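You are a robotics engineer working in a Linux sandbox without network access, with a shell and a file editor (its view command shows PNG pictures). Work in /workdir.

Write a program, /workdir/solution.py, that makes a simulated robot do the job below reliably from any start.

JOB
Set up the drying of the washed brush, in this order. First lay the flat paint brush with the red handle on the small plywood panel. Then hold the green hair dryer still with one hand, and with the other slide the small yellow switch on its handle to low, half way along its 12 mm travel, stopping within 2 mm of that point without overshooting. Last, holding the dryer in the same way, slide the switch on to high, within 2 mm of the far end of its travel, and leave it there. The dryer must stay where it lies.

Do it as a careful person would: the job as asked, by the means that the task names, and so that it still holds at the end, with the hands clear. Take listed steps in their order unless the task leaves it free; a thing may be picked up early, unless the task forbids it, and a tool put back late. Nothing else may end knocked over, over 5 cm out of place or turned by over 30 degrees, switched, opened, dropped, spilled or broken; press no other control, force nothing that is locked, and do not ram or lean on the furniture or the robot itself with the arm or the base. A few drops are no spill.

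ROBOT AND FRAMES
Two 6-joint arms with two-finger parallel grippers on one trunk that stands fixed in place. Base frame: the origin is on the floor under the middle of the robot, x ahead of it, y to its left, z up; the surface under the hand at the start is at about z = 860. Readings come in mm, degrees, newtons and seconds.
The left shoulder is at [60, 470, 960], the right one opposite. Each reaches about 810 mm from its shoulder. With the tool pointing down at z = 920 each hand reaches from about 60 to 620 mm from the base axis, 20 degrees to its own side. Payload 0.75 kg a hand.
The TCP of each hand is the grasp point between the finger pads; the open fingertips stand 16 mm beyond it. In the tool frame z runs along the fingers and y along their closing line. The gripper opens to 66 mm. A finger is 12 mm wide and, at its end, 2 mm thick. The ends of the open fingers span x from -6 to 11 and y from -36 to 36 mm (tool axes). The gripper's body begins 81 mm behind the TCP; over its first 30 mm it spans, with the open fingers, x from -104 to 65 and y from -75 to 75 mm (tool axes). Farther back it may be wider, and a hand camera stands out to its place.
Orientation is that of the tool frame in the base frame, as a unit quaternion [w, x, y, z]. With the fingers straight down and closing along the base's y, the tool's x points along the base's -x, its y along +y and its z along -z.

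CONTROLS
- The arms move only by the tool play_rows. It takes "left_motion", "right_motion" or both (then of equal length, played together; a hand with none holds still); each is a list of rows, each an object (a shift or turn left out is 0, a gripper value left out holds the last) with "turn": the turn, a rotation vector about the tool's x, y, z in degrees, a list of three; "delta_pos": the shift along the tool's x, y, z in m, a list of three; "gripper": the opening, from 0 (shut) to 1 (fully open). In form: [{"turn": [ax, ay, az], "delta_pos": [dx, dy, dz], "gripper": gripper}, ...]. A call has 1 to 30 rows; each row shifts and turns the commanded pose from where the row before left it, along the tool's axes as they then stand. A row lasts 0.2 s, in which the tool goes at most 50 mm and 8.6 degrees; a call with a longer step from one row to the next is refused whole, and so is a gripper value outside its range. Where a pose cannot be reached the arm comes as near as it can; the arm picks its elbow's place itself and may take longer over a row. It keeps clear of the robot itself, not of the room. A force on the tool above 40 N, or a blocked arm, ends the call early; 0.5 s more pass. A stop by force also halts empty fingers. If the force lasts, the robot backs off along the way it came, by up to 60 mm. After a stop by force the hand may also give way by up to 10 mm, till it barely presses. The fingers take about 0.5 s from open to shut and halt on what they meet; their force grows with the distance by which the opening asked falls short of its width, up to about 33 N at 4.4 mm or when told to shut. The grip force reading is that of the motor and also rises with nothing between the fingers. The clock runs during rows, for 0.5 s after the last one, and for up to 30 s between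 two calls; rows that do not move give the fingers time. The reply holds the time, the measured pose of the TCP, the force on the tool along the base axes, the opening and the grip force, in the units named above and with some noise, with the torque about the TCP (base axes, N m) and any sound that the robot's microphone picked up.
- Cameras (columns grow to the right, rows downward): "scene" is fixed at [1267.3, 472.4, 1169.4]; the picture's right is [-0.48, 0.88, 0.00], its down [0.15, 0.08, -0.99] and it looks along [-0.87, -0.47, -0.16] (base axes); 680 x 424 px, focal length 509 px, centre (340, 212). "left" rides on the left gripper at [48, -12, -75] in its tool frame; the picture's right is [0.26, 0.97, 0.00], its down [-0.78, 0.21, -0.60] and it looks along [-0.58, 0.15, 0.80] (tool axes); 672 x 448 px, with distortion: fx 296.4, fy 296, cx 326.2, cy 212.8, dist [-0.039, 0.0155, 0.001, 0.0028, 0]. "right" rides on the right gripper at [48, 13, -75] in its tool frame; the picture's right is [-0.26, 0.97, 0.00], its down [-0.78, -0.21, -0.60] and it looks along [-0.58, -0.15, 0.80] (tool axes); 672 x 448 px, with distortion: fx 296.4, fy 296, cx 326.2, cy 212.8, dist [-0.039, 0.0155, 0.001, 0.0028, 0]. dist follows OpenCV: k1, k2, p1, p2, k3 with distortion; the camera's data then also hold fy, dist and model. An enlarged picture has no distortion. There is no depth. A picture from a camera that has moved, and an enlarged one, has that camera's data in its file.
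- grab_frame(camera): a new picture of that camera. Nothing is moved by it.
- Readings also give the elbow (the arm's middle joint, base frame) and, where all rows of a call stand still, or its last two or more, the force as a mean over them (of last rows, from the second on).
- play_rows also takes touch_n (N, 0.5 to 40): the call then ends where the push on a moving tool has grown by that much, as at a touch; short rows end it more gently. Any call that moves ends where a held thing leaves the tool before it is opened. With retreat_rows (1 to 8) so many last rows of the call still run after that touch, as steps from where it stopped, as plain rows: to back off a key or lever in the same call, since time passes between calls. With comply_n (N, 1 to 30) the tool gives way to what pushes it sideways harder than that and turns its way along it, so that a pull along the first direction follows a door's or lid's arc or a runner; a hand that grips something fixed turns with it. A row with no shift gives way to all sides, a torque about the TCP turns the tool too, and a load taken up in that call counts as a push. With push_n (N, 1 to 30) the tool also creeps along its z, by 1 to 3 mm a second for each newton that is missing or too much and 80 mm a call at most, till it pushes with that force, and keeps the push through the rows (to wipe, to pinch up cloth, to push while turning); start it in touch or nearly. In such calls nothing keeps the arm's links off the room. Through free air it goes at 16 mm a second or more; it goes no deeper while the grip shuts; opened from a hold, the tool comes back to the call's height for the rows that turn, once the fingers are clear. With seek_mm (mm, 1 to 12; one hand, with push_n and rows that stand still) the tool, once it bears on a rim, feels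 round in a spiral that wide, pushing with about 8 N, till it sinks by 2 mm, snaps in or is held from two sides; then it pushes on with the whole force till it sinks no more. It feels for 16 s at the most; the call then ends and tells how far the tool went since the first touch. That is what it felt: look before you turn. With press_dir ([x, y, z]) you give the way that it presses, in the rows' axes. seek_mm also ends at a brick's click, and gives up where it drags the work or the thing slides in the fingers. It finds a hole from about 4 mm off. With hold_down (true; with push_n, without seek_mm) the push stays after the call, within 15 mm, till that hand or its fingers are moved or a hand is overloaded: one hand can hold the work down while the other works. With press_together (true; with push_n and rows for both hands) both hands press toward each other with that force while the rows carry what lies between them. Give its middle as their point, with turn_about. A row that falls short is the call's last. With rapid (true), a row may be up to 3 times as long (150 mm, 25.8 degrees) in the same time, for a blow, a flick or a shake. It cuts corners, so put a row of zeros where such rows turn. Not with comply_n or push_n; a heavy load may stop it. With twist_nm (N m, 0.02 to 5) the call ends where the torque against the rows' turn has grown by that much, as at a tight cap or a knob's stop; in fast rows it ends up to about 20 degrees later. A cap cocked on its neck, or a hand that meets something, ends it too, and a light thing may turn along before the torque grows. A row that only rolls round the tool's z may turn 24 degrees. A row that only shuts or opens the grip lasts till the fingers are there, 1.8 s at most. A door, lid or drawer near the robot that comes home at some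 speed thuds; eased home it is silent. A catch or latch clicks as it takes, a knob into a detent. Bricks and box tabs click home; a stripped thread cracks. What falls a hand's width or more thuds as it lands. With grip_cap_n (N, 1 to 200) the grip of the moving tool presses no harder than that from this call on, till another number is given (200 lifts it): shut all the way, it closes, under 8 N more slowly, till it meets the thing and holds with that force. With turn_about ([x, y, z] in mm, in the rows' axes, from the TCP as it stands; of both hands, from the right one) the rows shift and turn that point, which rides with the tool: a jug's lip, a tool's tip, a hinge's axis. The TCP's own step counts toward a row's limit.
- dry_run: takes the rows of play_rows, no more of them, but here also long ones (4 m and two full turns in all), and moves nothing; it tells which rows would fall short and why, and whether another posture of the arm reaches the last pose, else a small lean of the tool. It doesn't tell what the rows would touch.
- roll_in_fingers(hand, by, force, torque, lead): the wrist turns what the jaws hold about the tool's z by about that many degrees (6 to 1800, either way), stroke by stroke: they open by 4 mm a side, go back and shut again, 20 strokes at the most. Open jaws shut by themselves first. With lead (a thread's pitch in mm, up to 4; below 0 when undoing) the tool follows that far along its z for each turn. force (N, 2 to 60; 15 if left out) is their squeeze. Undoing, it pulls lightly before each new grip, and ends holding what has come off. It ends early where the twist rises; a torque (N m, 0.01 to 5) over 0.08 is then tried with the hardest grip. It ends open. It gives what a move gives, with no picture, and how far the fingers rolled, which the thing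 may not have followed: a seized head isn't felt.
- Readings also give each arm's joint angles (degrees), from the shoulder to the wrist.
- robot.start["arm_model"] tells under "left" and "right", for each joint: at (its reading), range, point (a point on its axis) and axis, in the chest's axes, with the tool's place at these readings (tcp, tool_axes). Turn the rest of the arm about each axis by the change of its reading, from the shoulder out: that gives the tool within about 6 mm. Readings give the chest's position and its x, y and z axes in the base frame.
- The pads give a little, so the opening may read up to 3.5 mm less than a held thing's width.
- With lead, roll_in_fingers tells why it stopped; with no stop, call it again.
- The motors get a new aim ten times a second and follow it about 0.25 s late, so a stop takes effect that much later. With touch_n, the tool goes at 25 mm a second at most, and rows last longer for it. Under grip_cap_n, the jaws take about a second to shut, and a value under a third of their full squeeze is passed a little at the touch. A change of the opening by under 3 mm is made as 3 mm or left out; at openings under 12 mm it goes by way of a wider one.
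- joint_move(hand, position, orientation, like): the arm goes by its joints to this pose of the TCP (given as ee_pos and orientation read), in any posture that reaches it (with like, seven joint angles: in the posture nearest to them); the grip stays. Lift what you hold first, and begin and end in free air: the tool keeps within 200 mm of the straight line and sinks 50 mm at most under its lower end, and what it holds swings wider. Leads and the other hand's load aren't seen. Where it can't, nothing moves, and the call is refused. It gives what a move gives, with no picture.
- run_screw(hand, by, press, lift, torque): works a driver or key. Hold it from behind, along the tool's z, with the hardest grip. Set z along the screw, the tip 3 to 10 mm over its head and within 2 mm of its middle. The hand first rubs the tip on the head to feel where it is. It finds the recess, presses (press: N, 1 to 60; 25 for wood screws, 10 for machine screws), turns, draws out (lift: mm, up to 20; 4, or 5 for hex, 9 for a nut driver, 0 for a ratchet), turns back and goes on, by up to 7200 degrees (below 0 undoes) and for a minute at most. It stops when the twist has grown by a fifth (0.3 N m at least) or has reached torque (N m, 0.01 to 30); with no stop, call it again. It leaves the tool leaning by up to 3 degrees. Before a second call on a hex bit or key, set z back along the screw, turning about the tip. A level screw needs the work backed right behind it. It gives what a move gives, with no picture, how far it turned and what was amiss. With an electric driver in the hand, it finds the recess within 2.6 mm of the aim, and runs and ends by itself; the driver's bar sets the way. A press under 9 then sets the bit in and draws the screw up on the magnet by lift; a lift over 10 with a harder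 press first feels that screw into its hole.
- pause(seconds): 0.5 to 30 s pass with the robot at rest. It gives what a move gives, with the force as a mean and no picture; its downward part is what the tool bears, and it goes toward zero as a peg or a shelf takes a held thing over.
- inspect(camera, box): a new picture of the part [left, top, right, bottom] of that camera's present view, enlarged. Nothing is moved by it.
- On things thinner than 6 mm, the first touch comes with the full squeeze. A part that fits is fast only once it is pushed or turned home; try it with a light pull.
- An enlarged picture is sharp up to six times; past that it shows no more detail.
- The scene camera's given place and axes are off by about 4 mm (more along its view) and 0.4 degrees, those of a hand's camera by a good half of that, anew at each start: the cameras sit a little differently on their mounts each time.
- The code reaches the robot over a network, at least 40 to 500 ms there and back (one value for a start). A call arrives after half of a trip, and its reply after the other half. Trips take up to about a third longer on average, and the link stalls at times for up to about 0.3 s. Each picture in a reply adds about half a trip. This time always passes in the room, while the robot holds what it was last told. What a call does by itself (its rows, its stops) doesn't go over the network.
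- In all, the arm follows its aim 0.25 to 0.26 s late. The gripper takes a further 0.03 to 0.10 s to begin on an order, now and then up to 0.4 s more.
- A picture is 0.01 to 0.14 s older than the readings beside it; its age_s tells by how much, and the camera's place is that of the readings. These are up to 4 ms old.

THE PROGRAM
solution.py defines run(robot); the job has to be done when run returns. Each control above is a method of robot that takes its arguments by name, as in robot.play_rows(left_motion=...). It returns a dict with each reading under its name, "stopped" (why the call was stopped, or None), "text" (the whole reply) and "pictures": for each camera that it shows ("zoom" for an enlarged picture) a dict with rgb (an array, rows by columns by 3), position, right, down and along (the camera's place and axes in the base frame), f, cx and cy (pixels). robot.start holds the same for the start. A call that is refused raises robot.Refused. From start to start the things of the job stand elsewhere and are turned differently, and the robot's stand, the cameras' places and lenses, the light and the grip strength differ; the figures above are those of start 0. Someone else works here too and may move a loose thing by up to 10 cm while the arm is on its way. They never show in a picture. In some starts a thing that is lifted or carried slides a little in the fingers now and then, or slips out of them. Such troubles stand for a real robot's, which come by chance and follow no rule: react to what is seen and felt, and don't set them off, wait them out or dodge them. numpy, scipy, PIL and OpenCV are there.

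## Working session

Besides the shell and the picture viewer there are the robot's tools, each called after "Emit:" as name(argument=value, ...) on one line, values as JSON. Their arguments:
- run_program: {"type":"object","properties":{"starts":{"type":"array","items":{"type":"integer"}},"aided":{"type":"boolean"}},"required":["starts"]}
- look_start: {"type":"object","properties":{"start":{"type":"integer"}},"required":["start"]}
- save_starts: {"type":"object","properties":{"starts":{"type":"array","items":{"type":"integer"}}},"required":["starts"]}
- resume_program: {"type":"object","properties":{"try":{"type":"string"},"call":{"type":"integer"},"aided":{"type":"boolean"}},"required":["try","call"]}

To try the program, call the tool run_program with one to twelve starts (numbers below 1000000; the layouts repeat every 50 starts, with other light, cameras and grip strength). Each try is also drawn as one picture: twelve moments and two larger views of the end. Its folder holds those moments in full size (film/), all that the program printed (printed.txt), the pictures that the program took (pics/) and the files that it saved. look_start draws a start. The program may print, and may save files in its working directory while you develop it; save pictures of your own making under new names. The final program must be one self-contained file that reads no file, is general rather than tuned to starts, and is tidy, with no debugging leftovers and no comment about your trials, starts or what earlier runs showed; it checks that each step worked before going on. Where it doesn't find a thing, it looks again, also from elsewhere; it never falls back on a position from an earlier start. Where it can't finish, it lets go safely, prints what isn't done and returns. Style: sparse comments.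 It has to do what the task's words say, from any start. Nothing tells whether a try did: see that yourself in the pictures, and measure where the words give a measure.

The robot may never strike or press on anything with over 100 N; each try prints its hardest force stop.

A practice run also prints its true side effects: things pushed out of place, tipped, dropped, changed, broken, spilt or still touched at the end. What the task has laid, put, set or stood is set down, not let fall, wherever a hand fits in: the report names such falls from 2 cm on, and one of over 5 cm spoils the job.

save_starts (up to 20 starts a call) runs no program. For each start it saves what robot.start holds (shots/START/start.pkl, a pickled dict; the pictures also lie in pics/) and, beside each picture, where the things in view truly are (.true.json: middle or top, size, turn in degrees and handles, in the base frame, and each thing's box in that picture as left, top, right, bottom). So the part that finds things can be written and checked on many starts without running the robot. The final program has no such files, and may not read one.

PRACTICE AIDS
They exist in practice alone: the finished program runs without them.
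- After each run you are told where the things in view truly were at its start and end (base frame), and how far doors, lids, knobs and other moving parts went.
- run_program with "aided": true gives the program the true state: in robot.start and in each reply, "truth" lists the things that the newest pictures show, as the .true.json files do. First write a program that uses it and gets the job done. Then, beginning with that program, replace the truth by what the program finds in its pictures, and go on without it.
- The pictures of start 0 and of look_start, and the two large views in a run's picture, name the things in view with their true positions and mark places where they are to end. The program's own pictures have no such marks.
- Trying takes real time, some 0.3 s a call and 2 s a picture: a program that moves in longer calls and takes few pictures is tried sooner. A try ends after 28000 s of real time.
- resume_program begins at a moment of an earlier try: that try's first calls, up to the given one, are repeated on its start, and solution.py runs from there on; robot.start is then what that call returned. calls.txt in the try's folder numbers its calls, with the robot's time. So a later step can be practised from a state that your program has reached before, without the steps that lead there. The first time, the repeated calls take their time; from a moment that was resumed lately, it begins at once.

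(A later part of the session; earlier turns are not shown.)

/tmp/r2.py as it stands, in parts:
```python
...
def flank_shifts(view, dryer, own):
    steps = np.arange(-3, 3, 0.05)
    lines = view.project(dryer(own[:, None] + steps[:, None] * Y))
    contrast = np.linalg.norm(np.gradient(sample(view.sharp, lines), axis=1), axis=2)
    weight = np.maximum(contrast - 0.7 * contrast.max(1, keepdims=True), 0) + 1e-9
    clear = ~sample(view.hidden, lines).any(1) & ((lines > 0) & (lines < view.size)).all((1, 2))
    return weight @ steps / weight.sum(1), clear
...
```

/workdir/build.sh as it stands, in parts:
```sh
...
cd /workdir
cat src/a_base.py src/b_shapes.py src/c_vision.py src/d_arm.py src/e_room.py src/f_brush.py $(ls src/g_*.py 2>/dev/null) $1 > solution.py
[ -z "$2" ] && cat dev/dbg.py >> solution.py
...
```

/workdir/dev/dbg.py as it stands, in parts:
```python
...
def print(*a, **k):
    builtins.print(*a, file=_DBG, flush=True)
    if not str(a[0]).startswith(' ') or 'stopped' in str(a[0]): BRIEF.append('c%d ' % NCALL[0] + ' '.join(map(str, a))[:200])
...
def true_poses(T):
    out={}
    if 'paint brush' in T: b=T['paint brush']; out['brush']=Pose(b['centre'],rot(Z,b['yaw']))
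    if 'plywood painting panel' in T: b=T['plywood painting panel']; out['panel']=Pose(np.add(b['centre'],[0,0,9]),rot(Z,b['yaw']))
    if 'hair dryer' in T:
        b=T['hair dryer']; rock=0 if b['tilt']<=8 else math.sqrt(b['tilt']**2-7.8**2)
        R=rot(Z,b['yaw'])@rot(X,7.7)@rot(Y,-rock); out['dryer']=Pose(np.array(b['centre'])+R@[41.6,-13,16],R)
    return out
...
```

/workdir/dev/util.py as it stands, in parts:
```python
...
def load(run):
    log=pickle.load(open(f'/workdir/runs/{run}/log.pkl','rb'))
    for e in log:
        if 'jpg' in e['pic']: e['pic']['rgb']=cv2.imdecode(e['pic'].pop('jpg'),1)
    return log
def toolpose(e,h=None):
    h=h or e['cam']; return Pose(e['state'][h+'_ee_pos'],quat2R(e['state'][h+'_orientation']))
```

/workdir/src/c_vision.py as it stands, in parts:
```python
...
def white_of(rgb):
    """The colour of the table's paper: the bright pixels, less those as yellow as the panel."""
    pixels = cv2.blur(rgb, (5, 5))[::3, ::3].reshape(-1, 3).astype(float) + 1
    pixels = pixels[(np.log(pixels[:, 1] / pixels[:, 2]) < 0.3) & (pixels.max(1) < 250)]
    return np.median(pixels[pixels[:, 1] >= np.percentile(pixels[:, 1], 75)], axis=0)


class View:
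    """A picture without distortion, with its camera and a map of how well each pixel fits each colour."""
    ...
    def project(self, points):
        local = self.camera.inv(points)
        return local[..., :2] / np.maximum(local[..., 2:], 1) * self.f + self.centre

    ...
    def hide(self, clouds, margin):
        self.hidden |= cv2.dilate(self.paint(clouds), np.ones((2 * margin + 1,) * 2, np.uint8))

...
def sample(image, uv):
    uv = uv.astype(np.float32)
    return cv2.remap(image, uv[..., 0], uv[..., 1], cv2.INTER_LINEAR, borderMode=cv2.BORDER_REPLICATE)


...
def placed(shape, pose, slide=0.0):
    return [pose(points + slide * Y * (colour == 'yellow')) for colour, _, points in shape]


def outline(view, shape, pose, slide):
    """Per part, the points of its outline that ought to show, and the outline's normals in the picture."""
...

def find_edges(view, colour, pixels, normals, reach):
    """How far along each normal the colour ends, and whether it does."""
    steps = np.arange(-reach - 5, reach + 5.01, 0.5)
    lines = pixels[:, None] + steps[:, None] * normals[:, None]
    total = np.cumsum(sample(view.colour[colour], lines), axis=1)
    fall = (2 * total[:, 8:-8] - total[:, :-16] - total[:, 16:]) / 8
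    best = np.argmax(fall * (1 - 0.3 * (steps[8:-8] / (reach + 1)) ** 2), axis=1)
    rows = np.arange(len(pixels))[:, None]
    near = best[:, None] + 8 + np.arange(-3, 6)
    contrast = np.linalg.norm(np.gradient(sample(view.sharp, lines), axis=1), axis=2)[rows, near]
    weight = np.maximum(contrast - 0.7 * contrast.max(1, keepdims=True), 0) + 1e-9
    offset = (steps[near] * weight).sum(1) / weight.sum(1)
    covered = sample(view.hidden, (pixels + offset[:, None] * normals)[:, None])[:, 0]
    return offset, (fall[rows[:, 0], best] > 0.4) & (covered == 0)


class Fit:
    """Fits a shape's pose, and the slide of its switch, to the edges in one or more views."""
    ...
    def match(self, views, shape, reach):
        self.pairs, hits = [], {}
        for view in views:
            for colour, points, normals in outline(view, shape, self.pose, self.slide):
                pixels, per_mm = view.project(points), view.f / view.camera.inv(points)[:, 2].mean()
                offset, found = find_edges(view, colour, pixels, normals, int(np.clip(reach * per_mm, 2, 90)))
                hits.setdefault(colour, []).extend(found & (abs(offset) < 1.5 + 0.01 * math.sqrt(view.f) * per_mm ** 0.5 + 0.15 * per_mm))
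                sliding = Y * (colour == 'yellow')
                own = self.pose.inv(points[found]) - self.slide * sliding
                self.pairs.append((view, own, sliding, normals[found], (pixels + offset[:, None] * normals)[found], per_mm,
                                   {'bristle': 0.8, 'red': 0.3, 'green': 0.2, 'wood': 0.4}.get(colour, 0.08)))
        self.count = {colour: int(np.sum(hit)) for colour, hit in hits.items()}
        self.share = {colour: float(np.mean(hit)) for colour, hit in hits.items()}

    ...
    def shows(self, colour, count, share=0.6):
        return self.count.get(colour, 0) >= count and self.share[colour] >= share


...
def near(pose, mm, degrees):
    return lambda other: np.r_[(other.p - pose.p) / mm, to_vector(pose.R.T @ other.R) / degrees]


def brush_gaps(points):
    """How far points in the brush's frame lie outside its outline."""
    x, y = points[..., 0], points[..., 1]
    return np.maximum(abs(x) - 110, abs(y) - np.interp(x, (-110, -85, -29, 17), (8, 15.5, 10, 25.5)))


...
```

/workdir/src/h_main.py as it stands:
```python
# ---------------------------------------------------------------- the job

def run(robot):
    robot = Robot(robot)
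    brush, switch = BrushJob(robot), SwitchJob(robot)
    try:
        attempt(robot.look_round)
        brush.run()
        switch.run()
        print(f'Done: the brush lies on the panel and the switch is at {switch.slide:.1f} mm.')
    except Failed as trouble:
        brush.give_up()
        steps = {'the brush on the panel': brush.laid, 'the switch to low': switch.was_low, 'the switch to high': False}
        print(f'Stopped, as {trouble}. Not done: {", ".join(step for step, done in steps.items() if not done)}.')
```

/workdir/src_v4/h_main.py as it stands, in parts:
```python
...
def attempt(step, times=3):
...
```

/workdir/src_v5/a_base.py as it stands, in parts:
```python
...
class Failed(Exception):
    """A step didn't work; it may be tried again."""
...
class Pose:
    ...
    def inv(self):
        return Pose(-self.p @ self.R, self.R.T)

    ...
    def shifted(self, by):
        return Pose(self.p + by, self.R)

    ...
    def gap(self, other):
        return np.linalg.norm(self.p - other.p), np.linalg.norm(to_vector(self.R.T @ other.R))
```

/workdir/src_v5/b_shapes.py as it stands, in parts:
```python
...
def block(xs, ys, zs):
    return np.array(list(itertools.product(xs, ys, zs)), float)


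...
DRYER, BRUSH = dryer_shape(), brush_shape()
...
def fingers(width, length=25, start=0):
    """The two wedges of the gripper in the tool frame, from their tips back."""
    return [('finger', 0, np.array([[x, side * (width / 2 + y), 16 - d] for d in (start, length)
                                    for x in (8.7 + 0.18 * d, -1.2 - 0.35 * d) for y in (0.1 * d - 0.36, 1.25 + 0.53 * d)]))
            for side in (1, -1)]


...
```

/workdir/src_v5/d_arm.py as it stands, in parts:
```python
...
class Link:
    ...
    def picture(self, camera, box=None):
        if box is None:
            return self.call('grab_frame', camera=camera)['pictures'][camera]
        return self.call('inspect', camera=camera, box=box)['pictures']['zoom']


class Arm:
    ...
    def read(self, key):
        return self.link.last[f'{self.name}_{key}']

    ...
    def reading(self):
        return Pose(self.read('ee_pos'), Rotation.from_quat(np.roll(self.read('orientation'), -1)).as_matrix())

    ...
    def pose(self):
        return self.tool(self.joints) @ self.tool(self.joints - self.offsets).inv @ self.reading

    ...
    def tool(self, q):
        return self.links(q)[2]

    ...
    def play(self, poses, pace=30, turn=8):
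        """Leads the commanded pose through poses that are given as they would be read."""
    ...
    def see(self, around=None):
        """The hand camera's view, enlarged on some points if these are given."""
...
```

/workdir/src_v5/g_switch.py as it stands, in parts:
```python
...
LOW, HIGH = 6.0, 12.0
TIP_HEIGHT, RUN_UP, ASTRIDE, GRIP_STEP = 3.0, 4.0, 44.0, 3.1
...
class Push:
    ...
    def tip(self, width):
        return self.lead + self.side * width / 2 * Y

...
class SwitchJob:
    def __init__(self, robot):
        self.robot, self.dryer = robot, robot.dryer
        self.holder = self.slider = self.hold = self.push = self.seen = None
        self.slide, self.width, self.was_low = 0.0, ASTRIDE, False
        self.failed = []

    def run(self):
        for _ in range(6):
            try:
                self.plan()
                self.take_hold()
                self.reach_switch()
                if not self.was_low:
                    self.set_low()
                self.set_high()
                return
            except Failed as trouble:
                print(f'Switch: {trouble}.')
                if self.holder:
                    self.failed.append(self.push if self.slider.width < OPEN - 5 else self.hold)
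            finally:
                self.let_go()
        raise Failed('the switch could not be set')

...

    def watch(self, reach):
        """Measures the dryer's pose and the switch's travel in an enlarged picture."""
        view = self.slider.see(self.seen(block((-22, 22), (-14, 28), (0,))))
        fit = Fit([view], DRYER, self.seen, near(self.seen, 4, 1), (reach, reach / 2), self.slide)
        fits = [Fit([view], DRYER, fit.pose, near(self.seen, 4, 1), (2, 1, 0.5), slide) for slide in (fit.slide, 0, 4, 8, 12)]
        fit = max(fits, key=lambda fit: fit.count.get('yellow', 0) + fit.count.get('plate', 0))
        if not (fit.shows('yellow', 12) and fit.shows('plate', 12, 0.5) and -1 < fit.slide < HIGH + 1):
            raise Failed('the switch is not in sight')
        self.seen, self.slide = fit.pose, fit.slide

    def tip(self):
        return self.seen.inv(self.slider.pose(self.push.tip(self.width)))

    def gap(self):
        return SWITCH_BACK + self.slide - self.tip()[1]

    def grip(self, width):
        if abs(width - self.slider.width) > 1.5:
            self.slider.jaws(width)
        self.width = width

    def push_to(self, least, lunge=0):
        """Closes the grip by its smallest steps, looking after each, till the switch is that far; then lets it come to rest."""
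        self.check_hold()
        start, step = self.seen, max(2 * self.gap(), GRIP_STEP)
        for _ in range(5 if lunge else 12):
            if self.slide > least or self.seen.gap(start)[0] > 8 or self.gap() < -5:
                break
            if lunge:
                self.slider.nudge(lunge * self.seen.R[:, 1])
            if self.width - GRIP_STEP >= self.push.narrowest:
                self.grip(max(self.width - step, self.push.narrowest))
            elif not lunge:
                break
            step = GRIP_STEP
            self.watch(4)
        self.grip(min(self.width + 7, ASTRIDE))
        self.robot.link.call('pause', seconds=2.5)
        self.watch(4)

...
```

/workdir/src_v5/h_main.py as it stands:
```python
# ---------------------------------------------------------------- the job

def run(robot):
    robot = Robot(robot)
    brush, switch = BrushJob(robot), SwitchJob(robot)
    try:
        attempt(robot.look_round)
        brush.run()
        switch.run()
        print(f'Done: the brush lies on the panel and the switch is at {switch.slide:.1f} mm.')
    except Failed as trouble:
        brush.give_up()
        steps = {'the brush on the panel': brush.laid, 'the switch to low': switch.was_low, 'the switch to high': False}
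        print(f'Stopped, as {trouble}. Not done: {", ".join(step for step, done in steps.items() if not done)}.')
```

View /tmp/m.png

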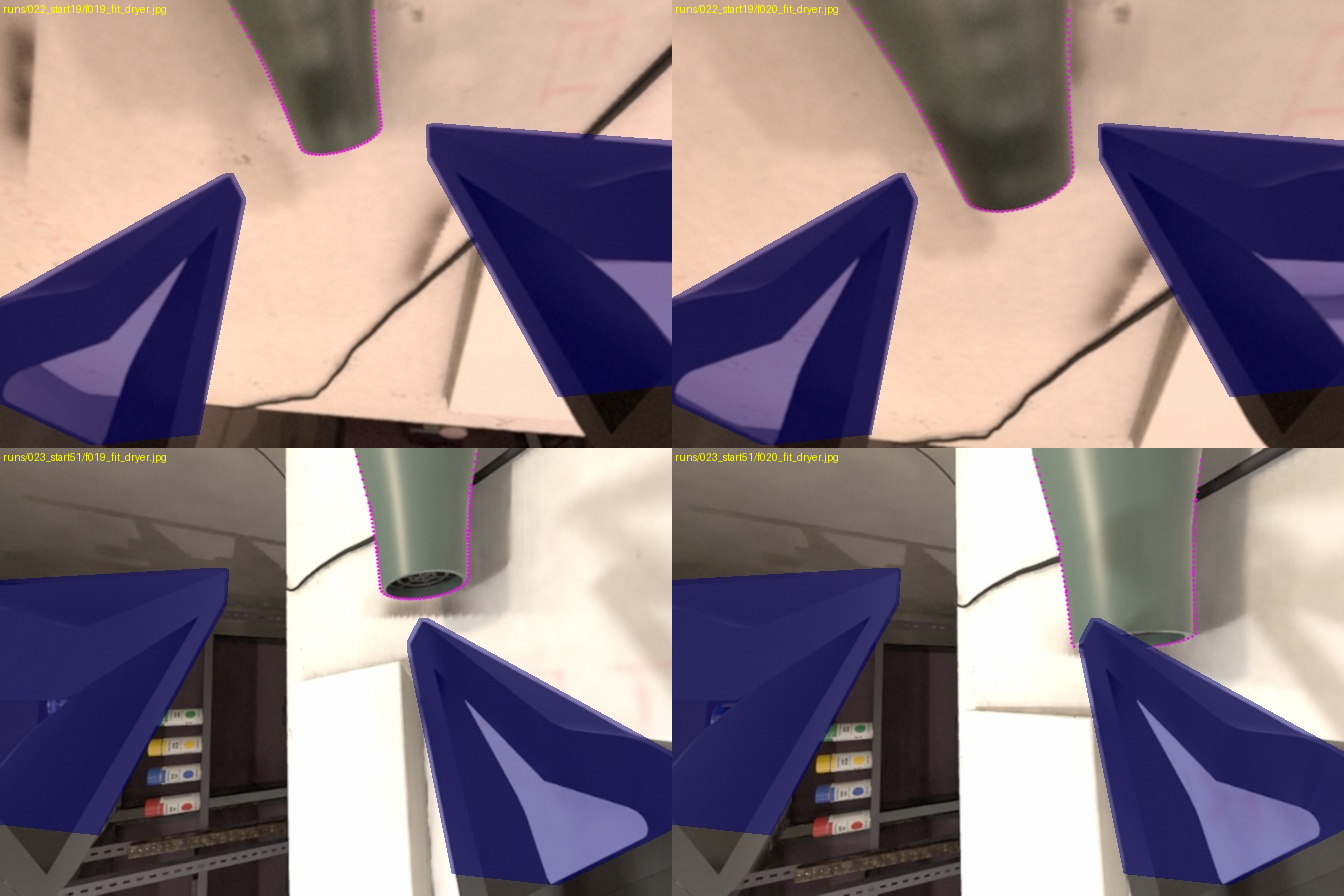

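```bash
cd /workdir; python3 - <<'E'
p='src/c_vision.py'; s=open(p).read()
s=s.replace('''def find_edges(view, colour, pixels, normals, reach):
    """How far along each normal the colour ends, and whether it does."""
    steps = np.arange(-reach - 5, reach + 5.01, 0.5)
''','''def find_edges(view, colour, pixels, normals, reach, pitch):
    """How far along each normal the colour ends, and whether it does; it may fade over some eight steps of the pitch."""
    steps = np.arange(-reach - 10 * pitch, reach + 10.01 * pitch, pitch)
''')
s=s.replace('''                offset, found = find_edges(view, colour, pixels, normals, int(np.clip(reach * per_mm, 2, 90)))
''','''                pitch = np.clip(PK * per_mm, 0.5, PM) if colour == 'green' else 0.5
                offset, found = find_edges(view, colour, pixels, normals, int(np.clip(reach * per_mm, 2, 90)), pitch)
''')
open(p,'w').write(s)
E
cat > /tmp/e1.py <<'E'
exec(open('/workdir/dev/replay.py').read())
rows=[]
for run in sys.argv[1:]:
    txt=open(f'/workdir/runs/{run}/dbg.txt').read(); lens={}
    for m in re.finditer(r'learn .*? (left|right) .* lens \[(.*?)\]',txt): lens[m[1]]=np.array(m[2].split(),float)
    log=load(run); white={}
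    for e in log:
        if e['cam'] in lens and not e['zoom'] and e['cam'] not in white: white[e['cam']]=white_of(e['pic']['rgb'])
    for e in log:
        if e['zoom'] or e['cam']=='scene' or 'hair dryer' not in e['truth']: continue
        t=true_poses(e['truth'])['dryer']; h=e['cam']; tool=toolpose(e)
        d=np.linalg.norm(t((-40,60,0))-tool.p)
        if d>200 or e['state']['clock']<100: continue
        v=View(e['pic'],white[h]); L=tool.inv@v.camera; v.camera=tool@Pose(lens[h],L.R)
        v.hide(placed(fingers(e['state'][h+'_gripper_width'],62),tool),4)
        r=[]
        for PK,PM in ((0,.5),(.35,1),(.5,1.25),(.6,1.5)):
            fits=[Fit([v],DRYER,t@Pose(s),near(t,8,2),(12,8,4,2.5,1.5)) for s in np.array([0*X,X,-X,Y,-Y])*12]
            f=max(fits,key=lambda f:sum(f.count.values())-f.pose.gap(t)[0]/8)
            r.append((f.count.get('green',0),f.share.get('green',0),f.pose))
        print(run,h,'%3d'%d,' | '.join('%3d %.2f %4.1f %3.1f'%(c,s,*p.gap(r[0][2])) for c,s,p in r),flush=True)
E
time python3 /tmp/e1.py 022_start19 023_start51 023_start54 023_start55 023_start59 022_start9 022_start2 023_start60 023_start58
```

```text
022_start19 right 199 180 0.99  0.0 0.0 | 180 0.99  0.0 0.0 | 181 0.99  0.1 0.1 | 181 0.99  0.4 0.6
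022_start19 right 106  69 0.77  0.0 0.0 |  86 0.96  1.2 0.6 |  91 1.00  1.2 0.8 |  91 1.00  1.3 0.9
022_start19 right  77  33 0.34  0.0 0.0 |  52 0.55  3.3 1.5 |  59 0.62  4.6 2.4 |  60 0.64  4.1 2.1
022_start19 right 190 153 0.95  0.0 0.0 | 153 0.95  0.0 0.0 | 155 0.97  0.2 0.1 | 160 0.99  0.4 0.2
022_start19 right 125  54 0.61  0.0 0.0 |  52 0.60  0.7 0.7 |  52 0.60  1.1 1.4 |  54 0.62  0.9 1.3
022_start19 right  87  50 0.54  0.0 0.0 |  58 0.59  6.7 2.1 |  52 0.54  4.8 1.0 |  49 0.53  1.4 0.3
022_start19 left 159  69 0.66  0.0 0.0 |  69 0.66  0.0 0.0 |  88 0.84  0.2 0.5 |  90 0.86  0.1 0.5
023_start51 left 151  34 0.37  0.0 0.0 |  36 0.40  1.4 0.2 |  52 0.57  5.8 1.5 |  67 0.74  5.7 1.4
023_start51 left 102  18 0.22  0.0 0.0 |  24 0.30  6.9 1.3 |  50 0.62  8.8 0.5 |  58 0.72  9.4 0.5
023_start51 left 149  96 0.76  0.0 0.0 |  96 0.75  0.0 0.1 | 106 0.83  0.1 0.3 | 105 0.81  0.2 0.5
023_start51 left  96  81 0.69  0.0 0.0 |  81 0.69  0.2 0.1 |  85 0.73  0.2 0.2 |  80 0.68  0.2 0.2
023_start51 right 130 113 0.65  0.0 0.0 | 114 0.66  0.0 0.1 | 120 0.69  0.1 0.1 | 122 0.70  0.1 0.0
023_start54 left 191  79 0.62  0.0 0.0 |  79 0.62  0.0 0.0 |  79 0.63  0.7 0.7 |  78 0.62  1.3 0.9
023_start54 left 146  21 0.26  0.0 0.0 |  21 0.26  0.2 0.2 |  24 0.30  0.7 1.1 |  23 0.28  0.8 1.8
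023_start54 left 164 101 0.75  0.0 0.0 | 104 0.78  1.6 0.2 | 110 0.83  1.8 0.3 | 111 0.85  2.1 0.4
023_start54 right 142  82 0.87  0.0 0.0 |  85 0.90  0.1 0.0 |  84 0.89  0.1 0.2 |  84 0.90  0.2 0.2
023_start54 right 163  55 0.86  0.0 0.0 |  56 0.86  0.5 0.2 |  55 0.85  0.7 0.2 |  55 0.85  0.7 0.1
023_start54 left 117  72 0.85  0.0 0.0 |  73 0.86  0.0 0.0 |  76 0.89  0.1 0.2 |  74 0.87  0.2 0.2
023_start54 right 189 171 0.90  0.0 0.0 | 171 0.90  0.0 0.0 | 172 0.91  0.0 0.1 | 174 0.92  0.5 0.1
023_start54 left 164  90 0.69  0.0 0.0 |  95 0.73  0.6 0.3 |  99 0.76  0.8 0.2 | 102 0.80  1.5 0.1
023_start54 right 133  81 0.63  0.0 0.0 |  89 0.70  0.1 0.1 | 108 0.82  0.3 0.4 | 109 0.84  0.6 0.4
023_start55 right 179 195 0.99  0.0 0.0 | 195 0.99  0.0 0.0 | 195 0.99  0.1 0.0 | 196 1.00  0.1 0.1
023_start55 left 188 143 0.79  0.0 0.0 | 143 0.79  0.0 0.0 | 151 0.84  0.1 0.0 | 160 0.88  0.3 0.1
023_start55 left 152  54 0.56  0.0 0.0 |  61 0.62  0.1 0.1 |  72 0.73  0.2 0.1 |  77 0.81  0.4 0.2
023_start55 left 111  16 0.18  0.0 0.0 |  17 0.20  4.1 1.7 |  19 0.24 13.4 2.7 |  21 0.27 18.5 3.7
023_start55 right 105 147 0.79  0.0 0.0 | 147 0.79  0.0 0.0 | 165 0.89  0.1 0.0 | 171 0.92  0.1 0.1
023_start59 left 187   8 0.06  0.0 0.0 |   6 0.04  1.5 1.0 |   9 0.06  3.4 0.6 |   6 0.05  7.4 2.0
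023_start59 right 139  88 0.95  0.0 0.0 |  88 0.95  0.0 0.0 |  89 0.96  0.1 0.1 |  89 0.96  0.1 0.2
022_start9 left 185   4 0.03  0.0 0.0 |   4 0.03  3.8 1.9 |   3 0.02  6.6 0.9 |   2 0.02  2.8 0.6
022_start9 right 139  86 0.92  0.0 0.0 |  85 0.91  0.0 0.1 |  84 0.91  0.1 0.2 |  82 0.89  0.1 0.2
022_start9 left 186   6 0.04  0.0 0.0 |   6 0.04  1.9 1.0 |   4 0.03  0.7 0.4 |   5 0.04  2.9 0.7
022_start9 right 135  92 0.77  0.0 0.0 |  94 0.79  0.0 0.0 |  96 0.80  0.0 0.1 |  95 0.79  0.1 0.1
022_start2 right 198 140 0.99  0.0 0.0 | 140 0.99  0.0 0.0 | 141 0.99  0.1 0.1 | 136 0.96  0.1 0.1
022_start2 left 142  96 0.77  0.0 0.0 |  98 0.80  0.4 0.2 | 103 0.84  0.9 0.2 | 103 0.83  0.3 0.5
022_start2 left 100  83 0.72  0.0 0.0 |  99 0.85  0.8 0.8 | 100 0.86  0.8 0.8 |  98 0.84  0.7 0.9
022_start2 right 128 127 0.74  0.0 0.0 | 131 0.76  0.1 0.0 | 137 0.80  0.1 0.1 | 143 0.83  0.2 0.2
023_start60 left 197 186 0.97  0.0 0.0 | 186 0.97  0.0 0.0 | 186 0.97  0.1 0.0 | 187 0.98  0.2 0.1
023_start60 left 146  84 0.60  0.0 0.0 |  91 0.65  0.8 0.1 |  91 0.65  1.0 0.2 |  91 0.65  0.9 0.1
023_start60 left 108  67 0.53  0.0 0.0 |  82 0.65  1.4 0.3 |  76 0.59  2.5 1.2 |  78 0.61  2.7 1.3
023_start60 right 131  78 0.56  0.0 0.0 |  78 0.56  0.0 0.0 |  84 0.61  0.1 0.0 |  85 0.61  0.2 0.1
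023_start58 left 197 186 1.00  0.0 0.0 | 186 1.00  0.0 0.0 | 186 1.00  0.1 0.2 | 186 1.00  0.2 0.4
023_start58 left 132  60 0.86  0.0 0.0 |  63 0.88  0.5 0.2 |  60 0.86  0.9 0.3 |  60 0.85  1.0 0.4
023_start58 left  90 104 0.88  0.0 0.0 | 108 0.90  0.2 0.5 | 107 0.90  1.3 0.7 | 107 0.90  1.2 0.6
023_start58 right 130  76 0.80  0.0 0.0 |  77 0.81  0.0 0.1 |  68 0.72  0.1 0.1 |  85 0.88  0.7 1.6
real	0m42.060s
user	0m42.072s
sys	0m0.180s
```

```bash
cd /workdir; sed -i 's/np.clip(PK \* per_mm, 0.5, PM)/np.clip(0.6 * per_mm, 0.5, 1.25)/' src/c_vision.py; time python3 /tmp/r2.py $(cd runs; ls -d 022* 023*) 2>&1 | cut -c1-150 | grep  "corr0\|^0 "
```

```text
  corr0    0.3   0.4   0.2   0.3   0.3   0.3   0.2   0.3   0.3   0.2   0.2   0.2   0.2   0.2   0.1   0.1   0.1   0.1   0.0  -0.2   0.1   0.0  -0.1
  corr0    0.0   0.0  -0.1  -0.0   0.0  -0.1  -0.1  -0.1  -0.1  -0.1
  corr0   -0.7   0.2   0.2   0.2   0.1   0.2   0.1   0.1   0.2   0.0   0.1   0.0
  corr0   -0.4  -0.7   0.7   0.8   0.9   1.0   0.9   0.4   1.0   0.7   0.4   0.3
  corr0   -0.1  -0.1  -0.1  -0.1  -0.1  -0.0  -0.2  -0.0  -0.0  -0.1  -0.2
  corr0    0.1  -0.1   0.0  -0.5  -0.2  -0.3  -0.1  -0.3  -0.2   0.1   0.1   0.2
  corr0   -0.0  -0.4   0.5   0.5   0.7   0.6   0.1   0.5   0.3  -0.0  -0.1   0.1
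  corr0    0.0   0.4   0.4   0.3   0.2   0.3   0.3   0.3   0.3   0.2  -0.1
  corr0   -0.1  -0.4  -0.2   0.2   0.3  -0.0  -0.0  -0.1  -0.1   0.1
  corr0    0.2   0.1   0.1   0.0  -0.0   0.0   0.1   0.1   0.0   0.2
  corr0   -0.0   0.0  -0.1  -0.1  -0.1  -0.1  -0.1  -0.1   0.0  -0.0  -0.0   0.1  -0.0  -0.0
  corr0   -0.0  -0.0  -0.0  -0.1  -0.1  -0.1  -0.1  -0.1  -0.1  -0.1
  corr0   -0.7  -0.7  -0.7  -0.7   0.9  -0.5   0.9  -0.1  -0.2  -0.1
  corr0    0.1   0.4   0.5   0.3   0.3   0.3   0.4   0.3   0.2   0.2   0.2
  corr0   -0.0  -0.1  -0.2   0.1   0.2   0.1   0.0  -0.0  -0.0   0.0   0.1
  corr0    0.2   0.1   0.2   0.2   0.2   0.3   0.2   0.3   0.2   0.2
  corr0   -0.1  -0.0   0.0  -0.1  -0.1  -0.1  -2.9  -0.1  -0.1
  corr0   -0.0  -0.0   0.0  -0.0   0.1  -0.0   0.2  -0.0   0.1  -0.0
  corr0    0.0  -0.1   0.0  -0.0  -0.0   0.2   0.0   0.2   0.1   0.0   0.0   0.1   0.0   0.0  -0.0   0.1   0.0   0.2  -0.1   0.1   0.1  -0.0
  corr0   -0.2  -0.1  -0.1   0.1  -0.0  -0.0  -0.0  -0.1  -0.1  -0.1   0.0   0.0
  corr0    0.0   0.1   0.1   0.1   0.1   0.1  -0.0   0.0   0.0   0.0  -0.1  -0.0   0.1
  corr0    0.2   0.2   0.1   0.1   0.2   0.1   0.1   0.2   0.1   0.1   0.1   0.0   0.1   0.0   0.0   0.1   0.1   0.1   0.0  -0.0
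  corr0    0.3   0.3   0.3   0.3   0.3   0.3   0.3   0.3   0.3   0.5   0.6   0.6   0.6   0.5   0.5   0.5   0.5   0.4   0.3   0.3   0.1
  corr0   -0.1   0.0   0.0   0.0   0.1  -0.0  -0.1
0 0.08563842668619828 0.4110145321370402 -2.929590409799765 1.0076148097018365 95
real	0m44.084s
user	0m43.711s
sys	0m0.444s
```

```bash
cd /workdir; python3 - <<'E'
p='src/c_vision.py'; s=open(p).read()
s=s.replace("pitch = np.clip(0.6 * per_mm, 0.5, 1.25) if colour == 'green' else 0.5","pitch = np.clip(0.6 * per_mm, 0.5, 1.25) if colour == 'green' and per_mm < 4.5 else 0.5")
s=s.replace('''def brush_gaps(points):''','''def flank_shifts(view, dryer, points):
    """How far along the slide the sharpest edge lies from each point in the dryer's frame, and whether nothing hides it."""
    steps = np.arange(-3, 3, 0.05)
    lines = view.project(dryer(points[:, None] + steps[:, None] * Y))
    contrast = np.linalg.norm(np.gradient(sample(view.sharp, lines), axis=1), axis=2)
    weight = np.maximum(contrast - 0.7 * contrast.max(1, keepdims=True), 0) + 1e-9
    clear = ~sample(view.hidden, lines).any(1) & ((lines > 0) & (lines < view.size)).all((1, 2))
    return weight @ steps / weight.sum(1), clear


def brush_gaps(points):''')
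open(p,'w').write(s)
p='src/g_switch.py'; s=open(p).read()
old=s[s.index("    def watch"):s.index("    def tip(self):")]
new='''    def watch(self, reach):
        """Measures the dryer's pose and the switch's travel in an enlarged picture."""
        view = self.slider.see(self.seen(block((-26, 26), (-14, 34), (0,))))
        wide = self.width > ASTRIDE - 5
        prior = near(self.seen, 4, (1 if wide else 0.1, 1, 1))
        fit = Fit([view], DRYER, self.seen, prior, (reach, reach / 2), self.slide)
        fits = [Fit([view], DRYER, fit.pose, prior, (2, 1, 0.5), slide) for slide in (fit.slide, 0, 4, 8, 12)]
        fit = max(fits, key=lambda fit: fit.count.get('yellow', 0) + fit.count.get('plate', 0))
        if not (fit.shows('yellow', 12) and (fit.shows('plate', 12, 0.5) or not wide) and -1 < fit.slide < HIGH + 2):
            raise Failed('the switch is not in sight')
        shift = self.creep(view, fit)
        self.seen, self.slide = fit.pose @ Pose(shift * Y), fit.slide - shift

    def creep(self, view, fit):
        """While the fingers hide both ends of the switch's plate, the barrel's flank tells how far the dryer gives way."""
        x, y, _ = np.vstack([pair[1] for pair in fit.pairs]).T
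        ends_show = ((abs(y - 7) > 18.9) & (abs(x) < 7.9)).sum() > 2
        if ends_show:
            points = fit.pose.inv(np.vstack([part[1] for part in outline(view, DRYER, fit.pose, fit.slide)]))
            self.flank = points[(points[:, 1] > 38) & (abs(points[:, 0]) > 20.5)]
        if not len(self.flank):
            return 0
        shifts, clear = flank_shifts(view, fit.pose, self.flank)
        if ends_show:
            self.flank = (self.flank + shifts[:, None] * Y)[clear]
        return 0 if ends_show or clear.sum() < 2 else np.median(shifts[clear])

'''
s=s.replace(old,new)
s=s.replace("""        self.failed = []
""","""        self.failed, self.flank = [], []
""")
s=s.replace("""        self.grip(min(self.width + 7, ASTRIDE))
""","""        ahead = self.tip()[1] + self.width / 2 - self.push.tool(self.push.tip(0))[1]
        self.grip(max(ASTRIDE - 2 * max(ahead, 0), min(self.width + 7, ASTRIDE)))
""")
s=s.replace("""        if self.holder:
            for arm, width in ((self.slider, ASTRIDE - 4), (self.holder, self.hold.opening)):
""","""        if self.holder:
            for arm, width in ((self.slider, ASTRIDE - 4), (self.holder, self.hold.opening)):
                if not width:
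                    attempt(lambda: arm.play([arm.reading.shifted(30 * Z)], 10))
""")
open(p,'w').write(s)
E
sed -n '/def push_to/,$p' src/g_switch.py; ./build.sh src/h_main.py
```

```text
    def push_to(self, least, lunge=0):
        """Closes the grip by its smallest steps, looking after each, till the switch is that far; then lets it come to rest."""
        self.check_hold()
        start, step = self.seen, max(2 * self.gap(), GRIP_STEP)
        for _ in range(5 if lunge else 12):
            if self.slide > least or self.seen.gap(start)[0] > 8 or self.gap() < -5:
                break
            if lunge:
                self.slider.nudge(lunge * self.seen.R[:, 1])
            if self.width - GRIP_STEP >= self.push.narrowest:
                self.grip(max(self.width - step, self.push.narrowest))
            elif not lunge:
                break
            step = GRIP_STEP
            self.watch(4)
        ahead = self.tip()[1] + self.width / 2 - self.push.tool(self.push.tip(0))[1]
        self.grip(max(ASTRIDE - 2 * max(ahead, 0), min(self.width + 7, ASTRIDE)))
        self.robot.link.call('pause', seconds=2.5)
        self.watch(4)

    def set_low(self):
        for closer in (0, 1.5, 2.5, 3):
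            if self.slide < LOW - 1.6:
                self.step_up(closer)
                self.push_to(LOW - 1.35)
        if self.slide < LOW - 1.6:
            raise Failed('the switch does not stay at low')
        if self.slide > LOW + 2:
            print(f'Not done: the switch went past low, to {self.slide:.1f} mm.')
        self.was_low = True

    def set_high(self):
        for least in (9, 10, 11):
            if self.slide < HIGH - 1.2:
                if self.tip()[2] > TIP_HEIGHT + 2 or least > 9:
                    self.step_up(0)
                self.push_to(least, 1.5)
        self.grip(ASTRIDE - 4)
        self.slider.nudge(-30 * self.slider.pose.R[:, 2])
        self.watch(4)
        if self.slide < HIGH - 1.7:
            raise Failed('the switch does not stay at high')
1502 solution.py
```

Emit:
run_program(starts=[62,63,64,65,66,67,68,69,54,55,59,51], aided=true)

```text
start 62: the program ran to its end; ended at 280 s after 204 calls; force stops 0; side effects: none; picture: runs/024_start62/film.png
truly, at the start (base frame, mm): paint brush middle [538.0, -350.0, 868.0], turned 24.0 degrees; plywood painting panel middle [404.0, 219.0, 869.0], turned -12.0 degrees; hair dryer middle [508.0, -135.0, 891.0], turned 170.0 degrees; hair dryer switch middle [470.0, -112.0, 910.0], slid to -0.0 (shut 0.0, open 12.0); hair dryer impeller middle [441.0, -189.0, 900.0], turned to -1.8 degrees (shut 0.0, open 360.0)
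truly, at the end (base frame, mm): paint brush middle [411.0, 237.0, 886.0], turned -7.0 degrees; plywood painting panel middle [404.0, 219.0, 869.0], turned -12.0 degrees; hair dryer middle [505.0, -134.0, 891.0], turned 170.0 degrees; hair dryer switch middle [464.0, -123.0, 912.0], slid to 12.0 (shut 0.0, open 12.0); spray can cap middle [635.0, 450.0, 1034.0], turned -80.0 degrees; black spray can middle [635.0, 450.0, 943.0], turned -80.0 degrees
truly, parts that move: hair dryer switch slides from 0 (shut) to 12 (open) mm: -0 at the start, -0 to 12 on the way, 12 at the end; hair dryer impeller turns from 0 (shut) to 360 (open) degrees: -1.8 at the start, -1.8 to -1.8 on the way, -1.8 at the end
right handle | left ferrule | laid c76 | hold right 54/56 | s=0.1/0.0 | s=4.0/3.9 | s=5.6/5.5 | s=12.1/12.0 | c204 Done: the brush lies on the panel and the switch is at 12.1 mm.

start 63: the program ran to its end; ended at 247 s after 148 calls; force stops 0; side effects: none; picture: runs/024_start63/film.png
truly, at the start (base frame, mm): paint brush middle [465.0, -385.0, 868.0], turned -102.0 degrees; plywood painting panel middle [404.0, 270.0, 869.0], turned -60.0 degrees; hair dryer middle [448.0, -93.0, 891.0], turned -141.0 degrees; hair dryer switch middle [406.0, -108.0, 910.0], slid to -0.0 (shut 0.0, open 12.0)
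truly, at the end (base frame, mm): paint brush middle [398.0, 272.0, 886.0], turned -55.0 degrees; plywood painting panel middle [395.0, 266.0, 869.0], turned -57.0 degrees; hair dryer middle [448.0, -95.0, 891.0], turned -141.0 degrees; hair dryer switch middle [413.0, -119.0, 912.0], slid to 12.0 (shut 0.0, open 12.0); hair dryer impeller middle [446.0, -181.0, 900.0], turned to 285277.2 degrees (shut 0.0, open 360.0)
truly, parts that move: hair dryer switch slides from 0 (shut) to 12 (open) mm: -0 at the start, -0 to 12 on the way, 12 at the end; hair dryer impeller turns from 0 (shut) to 360 (open) degrees: -0.3 at the start, -0.3 to 285277 on the way, 285277 at the end
right ferrule | left handle | laid c79 | hold left 38/40 | s=7.1/7.1 | s=12.0/12.0 | c148 Done: the brush lies on the panel and the switch is at 11.9 mm.

start 64: the program ran to its end; ended at 271 s after 139 calls; force stops 0; side effects: none; picture: runs/024_start64/film.png
truly, at the start (base frame, mm): paint brush middle [511.0, -387.0, 868.0], turned -109.0 degrees; plywood painting panel middle [452.0, 176.0, 869.0], turned 174.0 degrees; hair dryer middle [408.0, -69.0, 891.0], turned -115.0 degrees; hair dryer switch middle [377.0, -101.0, 910.0], slid to -0.0 (shut 0.0, open 12.0)
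truly, at the end (base frame, mm): paint brush middle [457.0, 184.0, 886.0], turned -6.0 degrees; plywood painting panel middle [452.0, 178.0, 869.0], turned 173.0 degrees; hair dryer middle [407.0, -70.0, 891.0], turned -115.0 degrees; hair dryer switch middle [386.0, -107.0, 912.0], slid to 12.0 (shut 0.0, open 12.0); hair dryer impeller middle [444.0, -148.0, 900.0], turned to 290603.7 degrees (shut 0.0, open 360.0)
truly, parts that move: hair dryer switch slides from 0 (shut) to 12 (open) mm: -0 at the start, -0 to 12 on the way, 12 at the end; hair dryer impeller turns from 0 (shut) to 360 (open) degrees: 290604 at the start, 290604 to 290604 on the way, 290604 at the end
right ferrule | tip 72 | left handle | laid c80 | hold left 54/56 | s=5.4/5.4 | s=12.0/12.0 | c139 Done: the brush lies on the panel and the switch is at 12.0 mm.

start 65: the program ran to its end; ended at 258 s after 150 calls; force stops 0; side effects: none; picture: runs/024_start65/film.png
truly, at the start (base frame, mm): paint brush middle [544.0, -341.0, 868.0], turned -135.0 degrees; plywood painting panel middle [485.0, 374.0, 869.0], turned -93.0 degrees; hair dryer middle [480.0, -99.0, 891.0], turned 58.0 degrees; hair dryer switch middle [516.0, -71.0, 911.0], slid to -0.0 (shut 0.0, open 12.0); hair dryer impeller middle [454.0, -16.0, 900.0], turned to -1.6 degrees (shut 0.0, open 360.0)
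truly, at the end (base frame, mm): paint brush middle [480.0, 371.0, 886.0], turned 84.0 degrees; plywood painting panel middle [479.0, 375.0, 869.0], turned -94.0 degrees; hair dryer middle [477.0, -97.0, 891.0], turned 55.0 degrees; hair dryer switch middle [504.0, -65.0, 912.0], slid to 12.0 (shut 0.0, open 12.0); spray can cap middle [685.0, 550.0, 1034.0], turned -80.0 degrees; black spray can middle [685.0, 550.0, 943.0], turned -80.0 degrees
truly, parts that move: hair dryer switch slides from 0 (shut) to 12 (open) mm: -0 at the start, -0 to 12 on the way, 12 at the end; hair dryer impeller turns from 0 (shut) to 360 (open) degrees: -1.6 at the start, -1.6 to 276420 on the way, 276420 at the end
right ferrule | left handle | laid c79 | hold left 54/56 | s=5.4/5.4 | s=11.9/12.0 | c150 Done: the brush lies on the panel and the switch is at 11.9 mm.

start 66: the program ran to its end; ended at 264 s after 139 calls; force stops 0; side effects: none; picture: runs/024_start66/film.png
truly, at the start (base frame, mm): paint brush middle [442.0, -493.0, 868.0], turned 108.0 degrees; plywood painting panel middle [448.0, 185.0, 869.0], turned -63.0 degrees; hair dryer middle [419.0, -140.0, 891.0], turned -48.0 degrees; hair dryer switch middle [436.0, -182.0, 910.0], slid to -0.0 (shut 0.0, open 12.0); spray can cap middle [635.0, 450.0, 1034.0], turned -80.0 degrees; spray nozzle middle [597.0, 622.0, 1008.0], slid to -0.0 (shut 0.0, open 3.0); black spray can middle [635.0, 450.0, 943.0], turned -80.0 degrees; hair dryer impeller middle [506.0, -138.0, 900.0], turned to -0.4 degrees (shut 0.0, open 360.0); webbing spray can middle [597.0, 622.0, 929.0], turned -53.0 degrees; spray can cap middle [770.0, 415.0, 1034.0], turned -105.0 degrees; grey painted glass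 shard middle [421.0, 806.0, 865.0], turned -90.0 degrees; white spray can middle [770.0, 415.0, 943.0], turned -105.0 degrees; white painted glass shard middle [478.0, 805.0, 865.0], turned -90.0 degrees; shard tray middle [450.0, 850.0, 877.0], turned -90.0 degrees
truly, at the end (base frame, mm): paint brush middle [437.0, 190.0, 886.0], turned 116.0 degrees; plywood painting panel middle [449.0, 186.0, 869.0], turned -63.0 degrees; hair dryer middle [424.0, -140.0, 891.0], turned -48.0 degrees; hair dryer switch middle [450.0, -173.0, 912.0], slid to 12.0 (shut 0.0, open 12.0); spray can cap middle [635.0, 450.0, 1034.0], turned -80.0 degrees; black spray can middle [635.0, 450.0, 943.0], turned -80.0 degrees; webbing spray can middle [597.0, 622.0, 929.0], turned -53.0 degrees; hair dryer impeller middle [510.0, -137.0, 900.0], turned to 331069.0 degrees (shut 0.0, open 360.0)
truly, parts that move: hair dryer switch slides from 0 (shut) to 12 (open) mm: -0 at the start, -0 to 12 on the way, 12 at the end; spray nozzle slides from 0 (shut) to 3 (open) mm: -0 at the start, -0 to -0 on the way, -0 at the end; hair dryer impeller turns from 0 (shut) to 360 (open) degrees: -0.4 at the start, -0.4 to 331069 on the way, 331069 at the end
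right handle | left ferrule | laid c74 | hold left 54/57 | s=6.0/5.9 | s=11.9/12.0 | c139 Done: the brush lies on the panel and the switch is at 11.9 mm.

start 67: the program ran to its end; ended at 246 s after 139 calls; force stops 0; side effects: none; picture: runs/024_start67/film.png
truly, at the start (base frame, mm): paint brush middle [368.0, -408.0, 868.0], turned 118.0 degrees; plywood painting panel middle [402.0, 248.0, 869.0], turned 92.0 degrees; hair dryer middle [439.0, -33.0, 888.0], turned -33.0 degrees; hair dryer switch middle [462.0, -67.0, 914.0], slid to -0.0 (shut 0.0, open 12.0); hair dryer impeller middle [520.0, -8.0, 906.0], turned to -1.3 degrees (shut 0.0, open 360.0)
truly, at the end (base frame, mm): paint brush middle [411.0, 251.0, 886.0], turned 91.0 degrees; plywood painting panel middle [403.0, 248.0, 869.0], turned 92.0 degrees; hair dryer middle [440.0, -33.0, 888.0], turned -33.0 degrees; hair dryer switch middle [470.0, -57.0, 915.0], slid to 12.0 (shut 0.0, open 12.0)
truly, parts that move: hair dryer switch slides from 0 (shut) to 12 (open) mm: -0 at the start, -0 to 12 on the way, 12 at the end; hair dryer impeller turns from 0 (shut) to 360 (open) degrees: -1.3 at the start, -1.3 to 295572 on the way, 295572 at the end
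right handle | left ferrule | laid c70 | hold left 54/57 | s=5.1/5.0 | s=12.0/12.0 | c139 Done: the brush lies on the panel and the switch is at 12.0 mm.

start 68: the program ran to its end; ended at 282 s after 148 calls; force stops 0; side effects: none; picture: runs/024_start68/film.png
truly, at the start (base frame, mm): paint brush middle [454.0, -220.0, 868.0], turned 5.0 degrees; plywood painting panel middle [423.0, 321.0, 869.0], turned -178.0 degrees; hair dryer middle [433.0, 14.0, 888.0], turned -87.0 degrees; hair dryer switch middle [420.0, -25.0, 913.0], slid to -0.0 (shut 0.0, open 12.0)
truly, at the end (base frame, mm): paint brush middle [423.0, 325.0, 886.0], turned 2.0 degrees; plywood painting panel middle [422.0, 325.0, 869.0], turned -178.0 degrees; hair dryer middle [432.0, 14.0, 888.0], turned -86.0 degrees; hair dryer switch middle [430.0, -25.0, 915.0], slid to 12.0 (shut 0.0, open 12.0)
truly, parts that move: hair dryer switch slides from 0 (shut) to 12 (open) mm: -0 at the start, -0 to 12 on the way, 12 at the end; hair dryer impeller turns from 0 (shut) to 360 (open) degrees: -1.7 at the start, -1.7 to -1.7 on the way, -1.7 at the end
right ferrule | tip 72 | left handle | laid c77 | hold left 54/56 | s=5.1/5.1 | s=12.0/12.0 | c148 Done: the brush lies on the panel and the switch is at 12.0 mm.

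start 69: the program ran to its end; ended at 287 s after 145 calls; force stops 0; side effects: none; picture: runs/024_start69/film.png
truly, at the start (base frame, mm): paint brush middle [516.0, -489.0, 868.0], turned 34.0 degrees; plywood painting panel middle [410.0, 216.0, 869.0], turned -57.0 degrees; hair dryer middle [399.0, -118.0, 891.0], turned -173.0 degrees; hair dryer switch middle [355.0, -108.0, 910.0], slid to -0.0 (shut 0.0, open 12.0); spray can cap middle [635.0, 450.0, 1034.0], turned -80.0 degrees; spray nozzle middle [597.0, 622.0, 1008.0], slid to -0.0 (shut 0.0, open 3.0); black spray can middle [635.0, 450.0, 943.0], turned -80.0 degrees; webbing spray can middle [597.0, 622.0, 929.0], turned -53.0 degrees; spray can cap middle [770.0, 415.0, 1034.0], turned -105.0 degrees; grey painted glass shard middle [421.0, 806.0, 865.0], turned -90.0 degrees; white spray can middle [770.0, 415.0, 943.0], turned -105.0 degrees; white painted glass shard middle [478.0, 805.0, 865.0], turned -90.0 degrees; shard tray middle [450.0, 850.0, 877.0], turned -90.0 degrees
truly, at the end (base frame, mm): paint brush middle [409.0, 220.0, 886.0], turned 123.0 degrees; plywood painting panel middle [412.0, 218.0, 869.0], turned -57.0 degrees; hair dryer middle [397.0, -120.0, 891.0], turned -173.0 degrees; hair dryer switch middle [355.0, -122.0, 912.0], slid to 12.0 (shut 0.0, open 12.0); black spray can middle [635.0, 450.0, 943.0], turned -80.0 degrees
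truly, parts that move: hair dryer switch slides from 0 (shut) to 12 (open) mm: -0 at the start, -0 to 12 on the way, 12 at the end; spray nozzle slides from 0 (shut) to 3 (open) mm: -0 at the start, -0 to -0 on the way, -0 at the end
right handle | left ferrule | laid c72 | hold right 54/54 | s=5.5/5.4 | s=12.1/12.0 | c145 Done: the brush lies on the panel and the switch is at 11.9 mm.

start 54: the program ran to its end; ended at 217 s after 135 calls; force stops 0; side effects: none; picture: runs/024_start54/film.png
truly, at the start (base frame, mm): paint brush middle [561.0, -303.0, 868.0], turned -126.0 degrees; plywood painting panel middle [435.0, 290.0, 869.0], turned 161.0 degrees; hair dryer middle [441.0, -46.0, 888.0], turned -118.0 degrees; hair dryer switch middle [409.0, -72.0, 913.0], slid to -0.0 (shut 0.0, open 12.0)
truly, at the end (base frame, mm): paint brush middle [434.0, 307.0, 886.0], turned 141.0 degrees; plywood painting panel middle [435.0, 290.0, 869.0], turned 161.0 degrees; hair dryer middle [442.0, -45.0, 888.0], turned -119.0 degrees; hair dryer switch middle [421.0, -77.0, 915.0], slid to 12.0 (shut 0.0, open 12.0); black spray can middle [635.0, 550.0, 943.0], turned -80.0 degrees; webbing spray can middle [597.0, 722.0, 929.0], turned -53.0 degrees; hair dryer impeller middle [474.0, -124.0, 906.0], turned to 291107.8 degrees (shut 0.0, open 360.0)
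truly, parts that move: hair dryer switch slides from 0 (shut) to 12 (open) mm: -0 at the start, -0 to 12 on the way, 12 at the end; hair dryer impeller turns from 0 (shut) to 360 (open) degrees: -1.7 at the start, -1.7 to 291108 on the way, 291108 at the end
right handle | tip 72 | left ferrule | laid c71 | hold right 38/41 | s=6.1/6.1 | s=11.9/12.0 | c135 Done: the brush lies on the panel and the switch is at 11.8 mm.

start 55: the program ran to its end; ended at 228 s after 171 calls; force stops 0; side effects: none; picture: runs/024_start55/film.png
truly, at the start (base frame, mm): paint brush middle [483.0, -467.0, 868.0], turned 138.0 degrees; plywood painting panel middle [464.0, 196.0, 869.0], turned -80.0 degrees; hair dryer middle [564.0, -240.0, 891.0], turned 91.0 degrees; hair dryer switch middle [578.0, -198.0, 911.0], slid to -0.0 (shut 0.0, open 12.0)
truly, at the end (base frame, mm): paint brush middle [478.0, 186.0, 886.0], turned -78.0 degrees; plywood painting panel middle [472.0, 198.0, 869.0], turned -81.0 degrees; hair dryer middle [561.0, -242.0, 891.0], turned 90.0 degrees; hair dryer switch middle [564.0, -200.0, 912.0], slid to 12.0 (shut 0.0, open 12.0); hair dryer impeller middle [495.0, -187.0, 900.0], turned to 267708.0 degrees (shut 0.0, open 360.0)
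truly, parts that move: hair dryer switch slides from 0 (shut) to 12 (open) mm: -0 at the start, -0 to 12 on the way, 12 at the end; hair dryer impeller turns from 0 (shut) to 360 (open) degrees: -1.5 at the start, -1.5 to 267708 on the way, 267708 at the end
c20 Brush: the brush is not where the right hand saw it. | right ferrule | left handle | laid c89 | hold left 0/0 | s=5.7/5.7 | s=12.0/12.0 | c171 Done: the brush lies on the panel and the switch is at 12.2 mm.

start 59: the program ran to its end; ended at 392 s after 258 calls; force stops 0; side effects: none; picture: runs/024_start59/film.png
truly, at the start (base frame, mm): paint brush middle [482.0, -402.0, 868.0], turned 95.0 degrees; plywood painting panel middle [478.0, 160.0, 869.0], turned -30.0 degrees; hair dryer middle [517.0, -128.0, 888.0], turned -109.0 degrees; hair dryer switch middle [490.0, -159.0, 913.0], slid to -0.0 (shut 0.0, open 12.0)
truly, at the end (base frame, mm): paint brush middle [479.0, 72.0, 886.0], turned 118.0 degrees; plywood painting panel middle [487.0, 79.0, 869.0], turned -26.0 degrees; hair dryer middle [519.0, -129.0, 888.0], turned -108.0 degrees; hair dryer switch middle [503.0, -164.0, 915.0], slid to 12.0 (shut 0.0, open 12.0)
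truly, parts that move: hair dryer switch slides from 0 (shut) to 12 (open) mm: -0 at the start, -0 to 12 on the way, 12 at the end; hair dryer impeller turns from 0 (shut) to 360 (open) degrees: -0.8 at the start, -0.8 to -0.8 on the way, -0.8 at the end; spray nozzle slides from 0 (shut) to 3 (open) mm: -0 at the start, -0 to -0 on the way, -0 at the end
right handle | tip 72 | left ferrule | laid c77 | hold left 38/40 | s=3.8/3.9 | c144 Switch: the right hand does not get to its place. | hold left 38/40 | s=5.5/5.6 | s=11.9/12.0 | c215 Switch: the switch is not in sight. | hold left 38/40 | c258 Done: the brush lies on the panel and the switch is at 12.0 mm.

start 51: the program ran to its end; ended at 256 s after 183 calls; force stops 0; side effects: none; picture: runs/024_start51/film.png
truly, at the start (base frame, mm): paint brush middle [519.0, -402.0, 868.0], turned -50.0 degrees; plywood painting panel middle [455.0, 216.0, 869.0], turned -165.0 degrees; hair dryer middle [549.0, -189.0, 892.0], turned -90.0 degrees; hair dryer switch middle [534.0, -231.0, 911.0], slid to -0.0 (shut 0.0, open 12.0); hair dryer impeller middle [615.0, -245.0, 900.0], turned to -1.0 degrees (shut 0.0, open 360.0)
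truly, at the end (base frame, mm): paint brush middle [449.0, 213.0, 886.0], turned -165.0 degrees; plywood painting panel middle [455.0, 216.0, 869.0], turned -165.0 degrees; hair dryer middle [551.0, -187.0, 891.0], turned -94.0 degrees; hair dryer switch middle [545.0, -228.0, 912.0], slid to 12.0 (shut 0.0, open 12.0); black spray can middle [685.0, 450.0, 943.0], turned -80.0 degrees; webbing spray can middle [647.0, 622.0, 929.0], turned -53.0 degrees; hair dryer impeller middle [613.0, -247.0, 900.0], turned to 386579.9 degrees (shut 0.0, open 360.0)
truly, parts that move: hair dryer switch slides from 0 (shut) to 12 (open) mm: -0 at the start, -0 to 12 on the way, 12 at the end; hair dryer impeller turns from 0 (shut) to 360 (open) degrees: -1 at the start, -1.5 to 386580 on the way, 386580 at the end
right handle | left ferrule | laid c75 | hold left 0/0 | s=5.1/5.1 | s=11.9/12.0 | c183 Done: the brush lies on the panel and the switch is at 12.0 mm.
```

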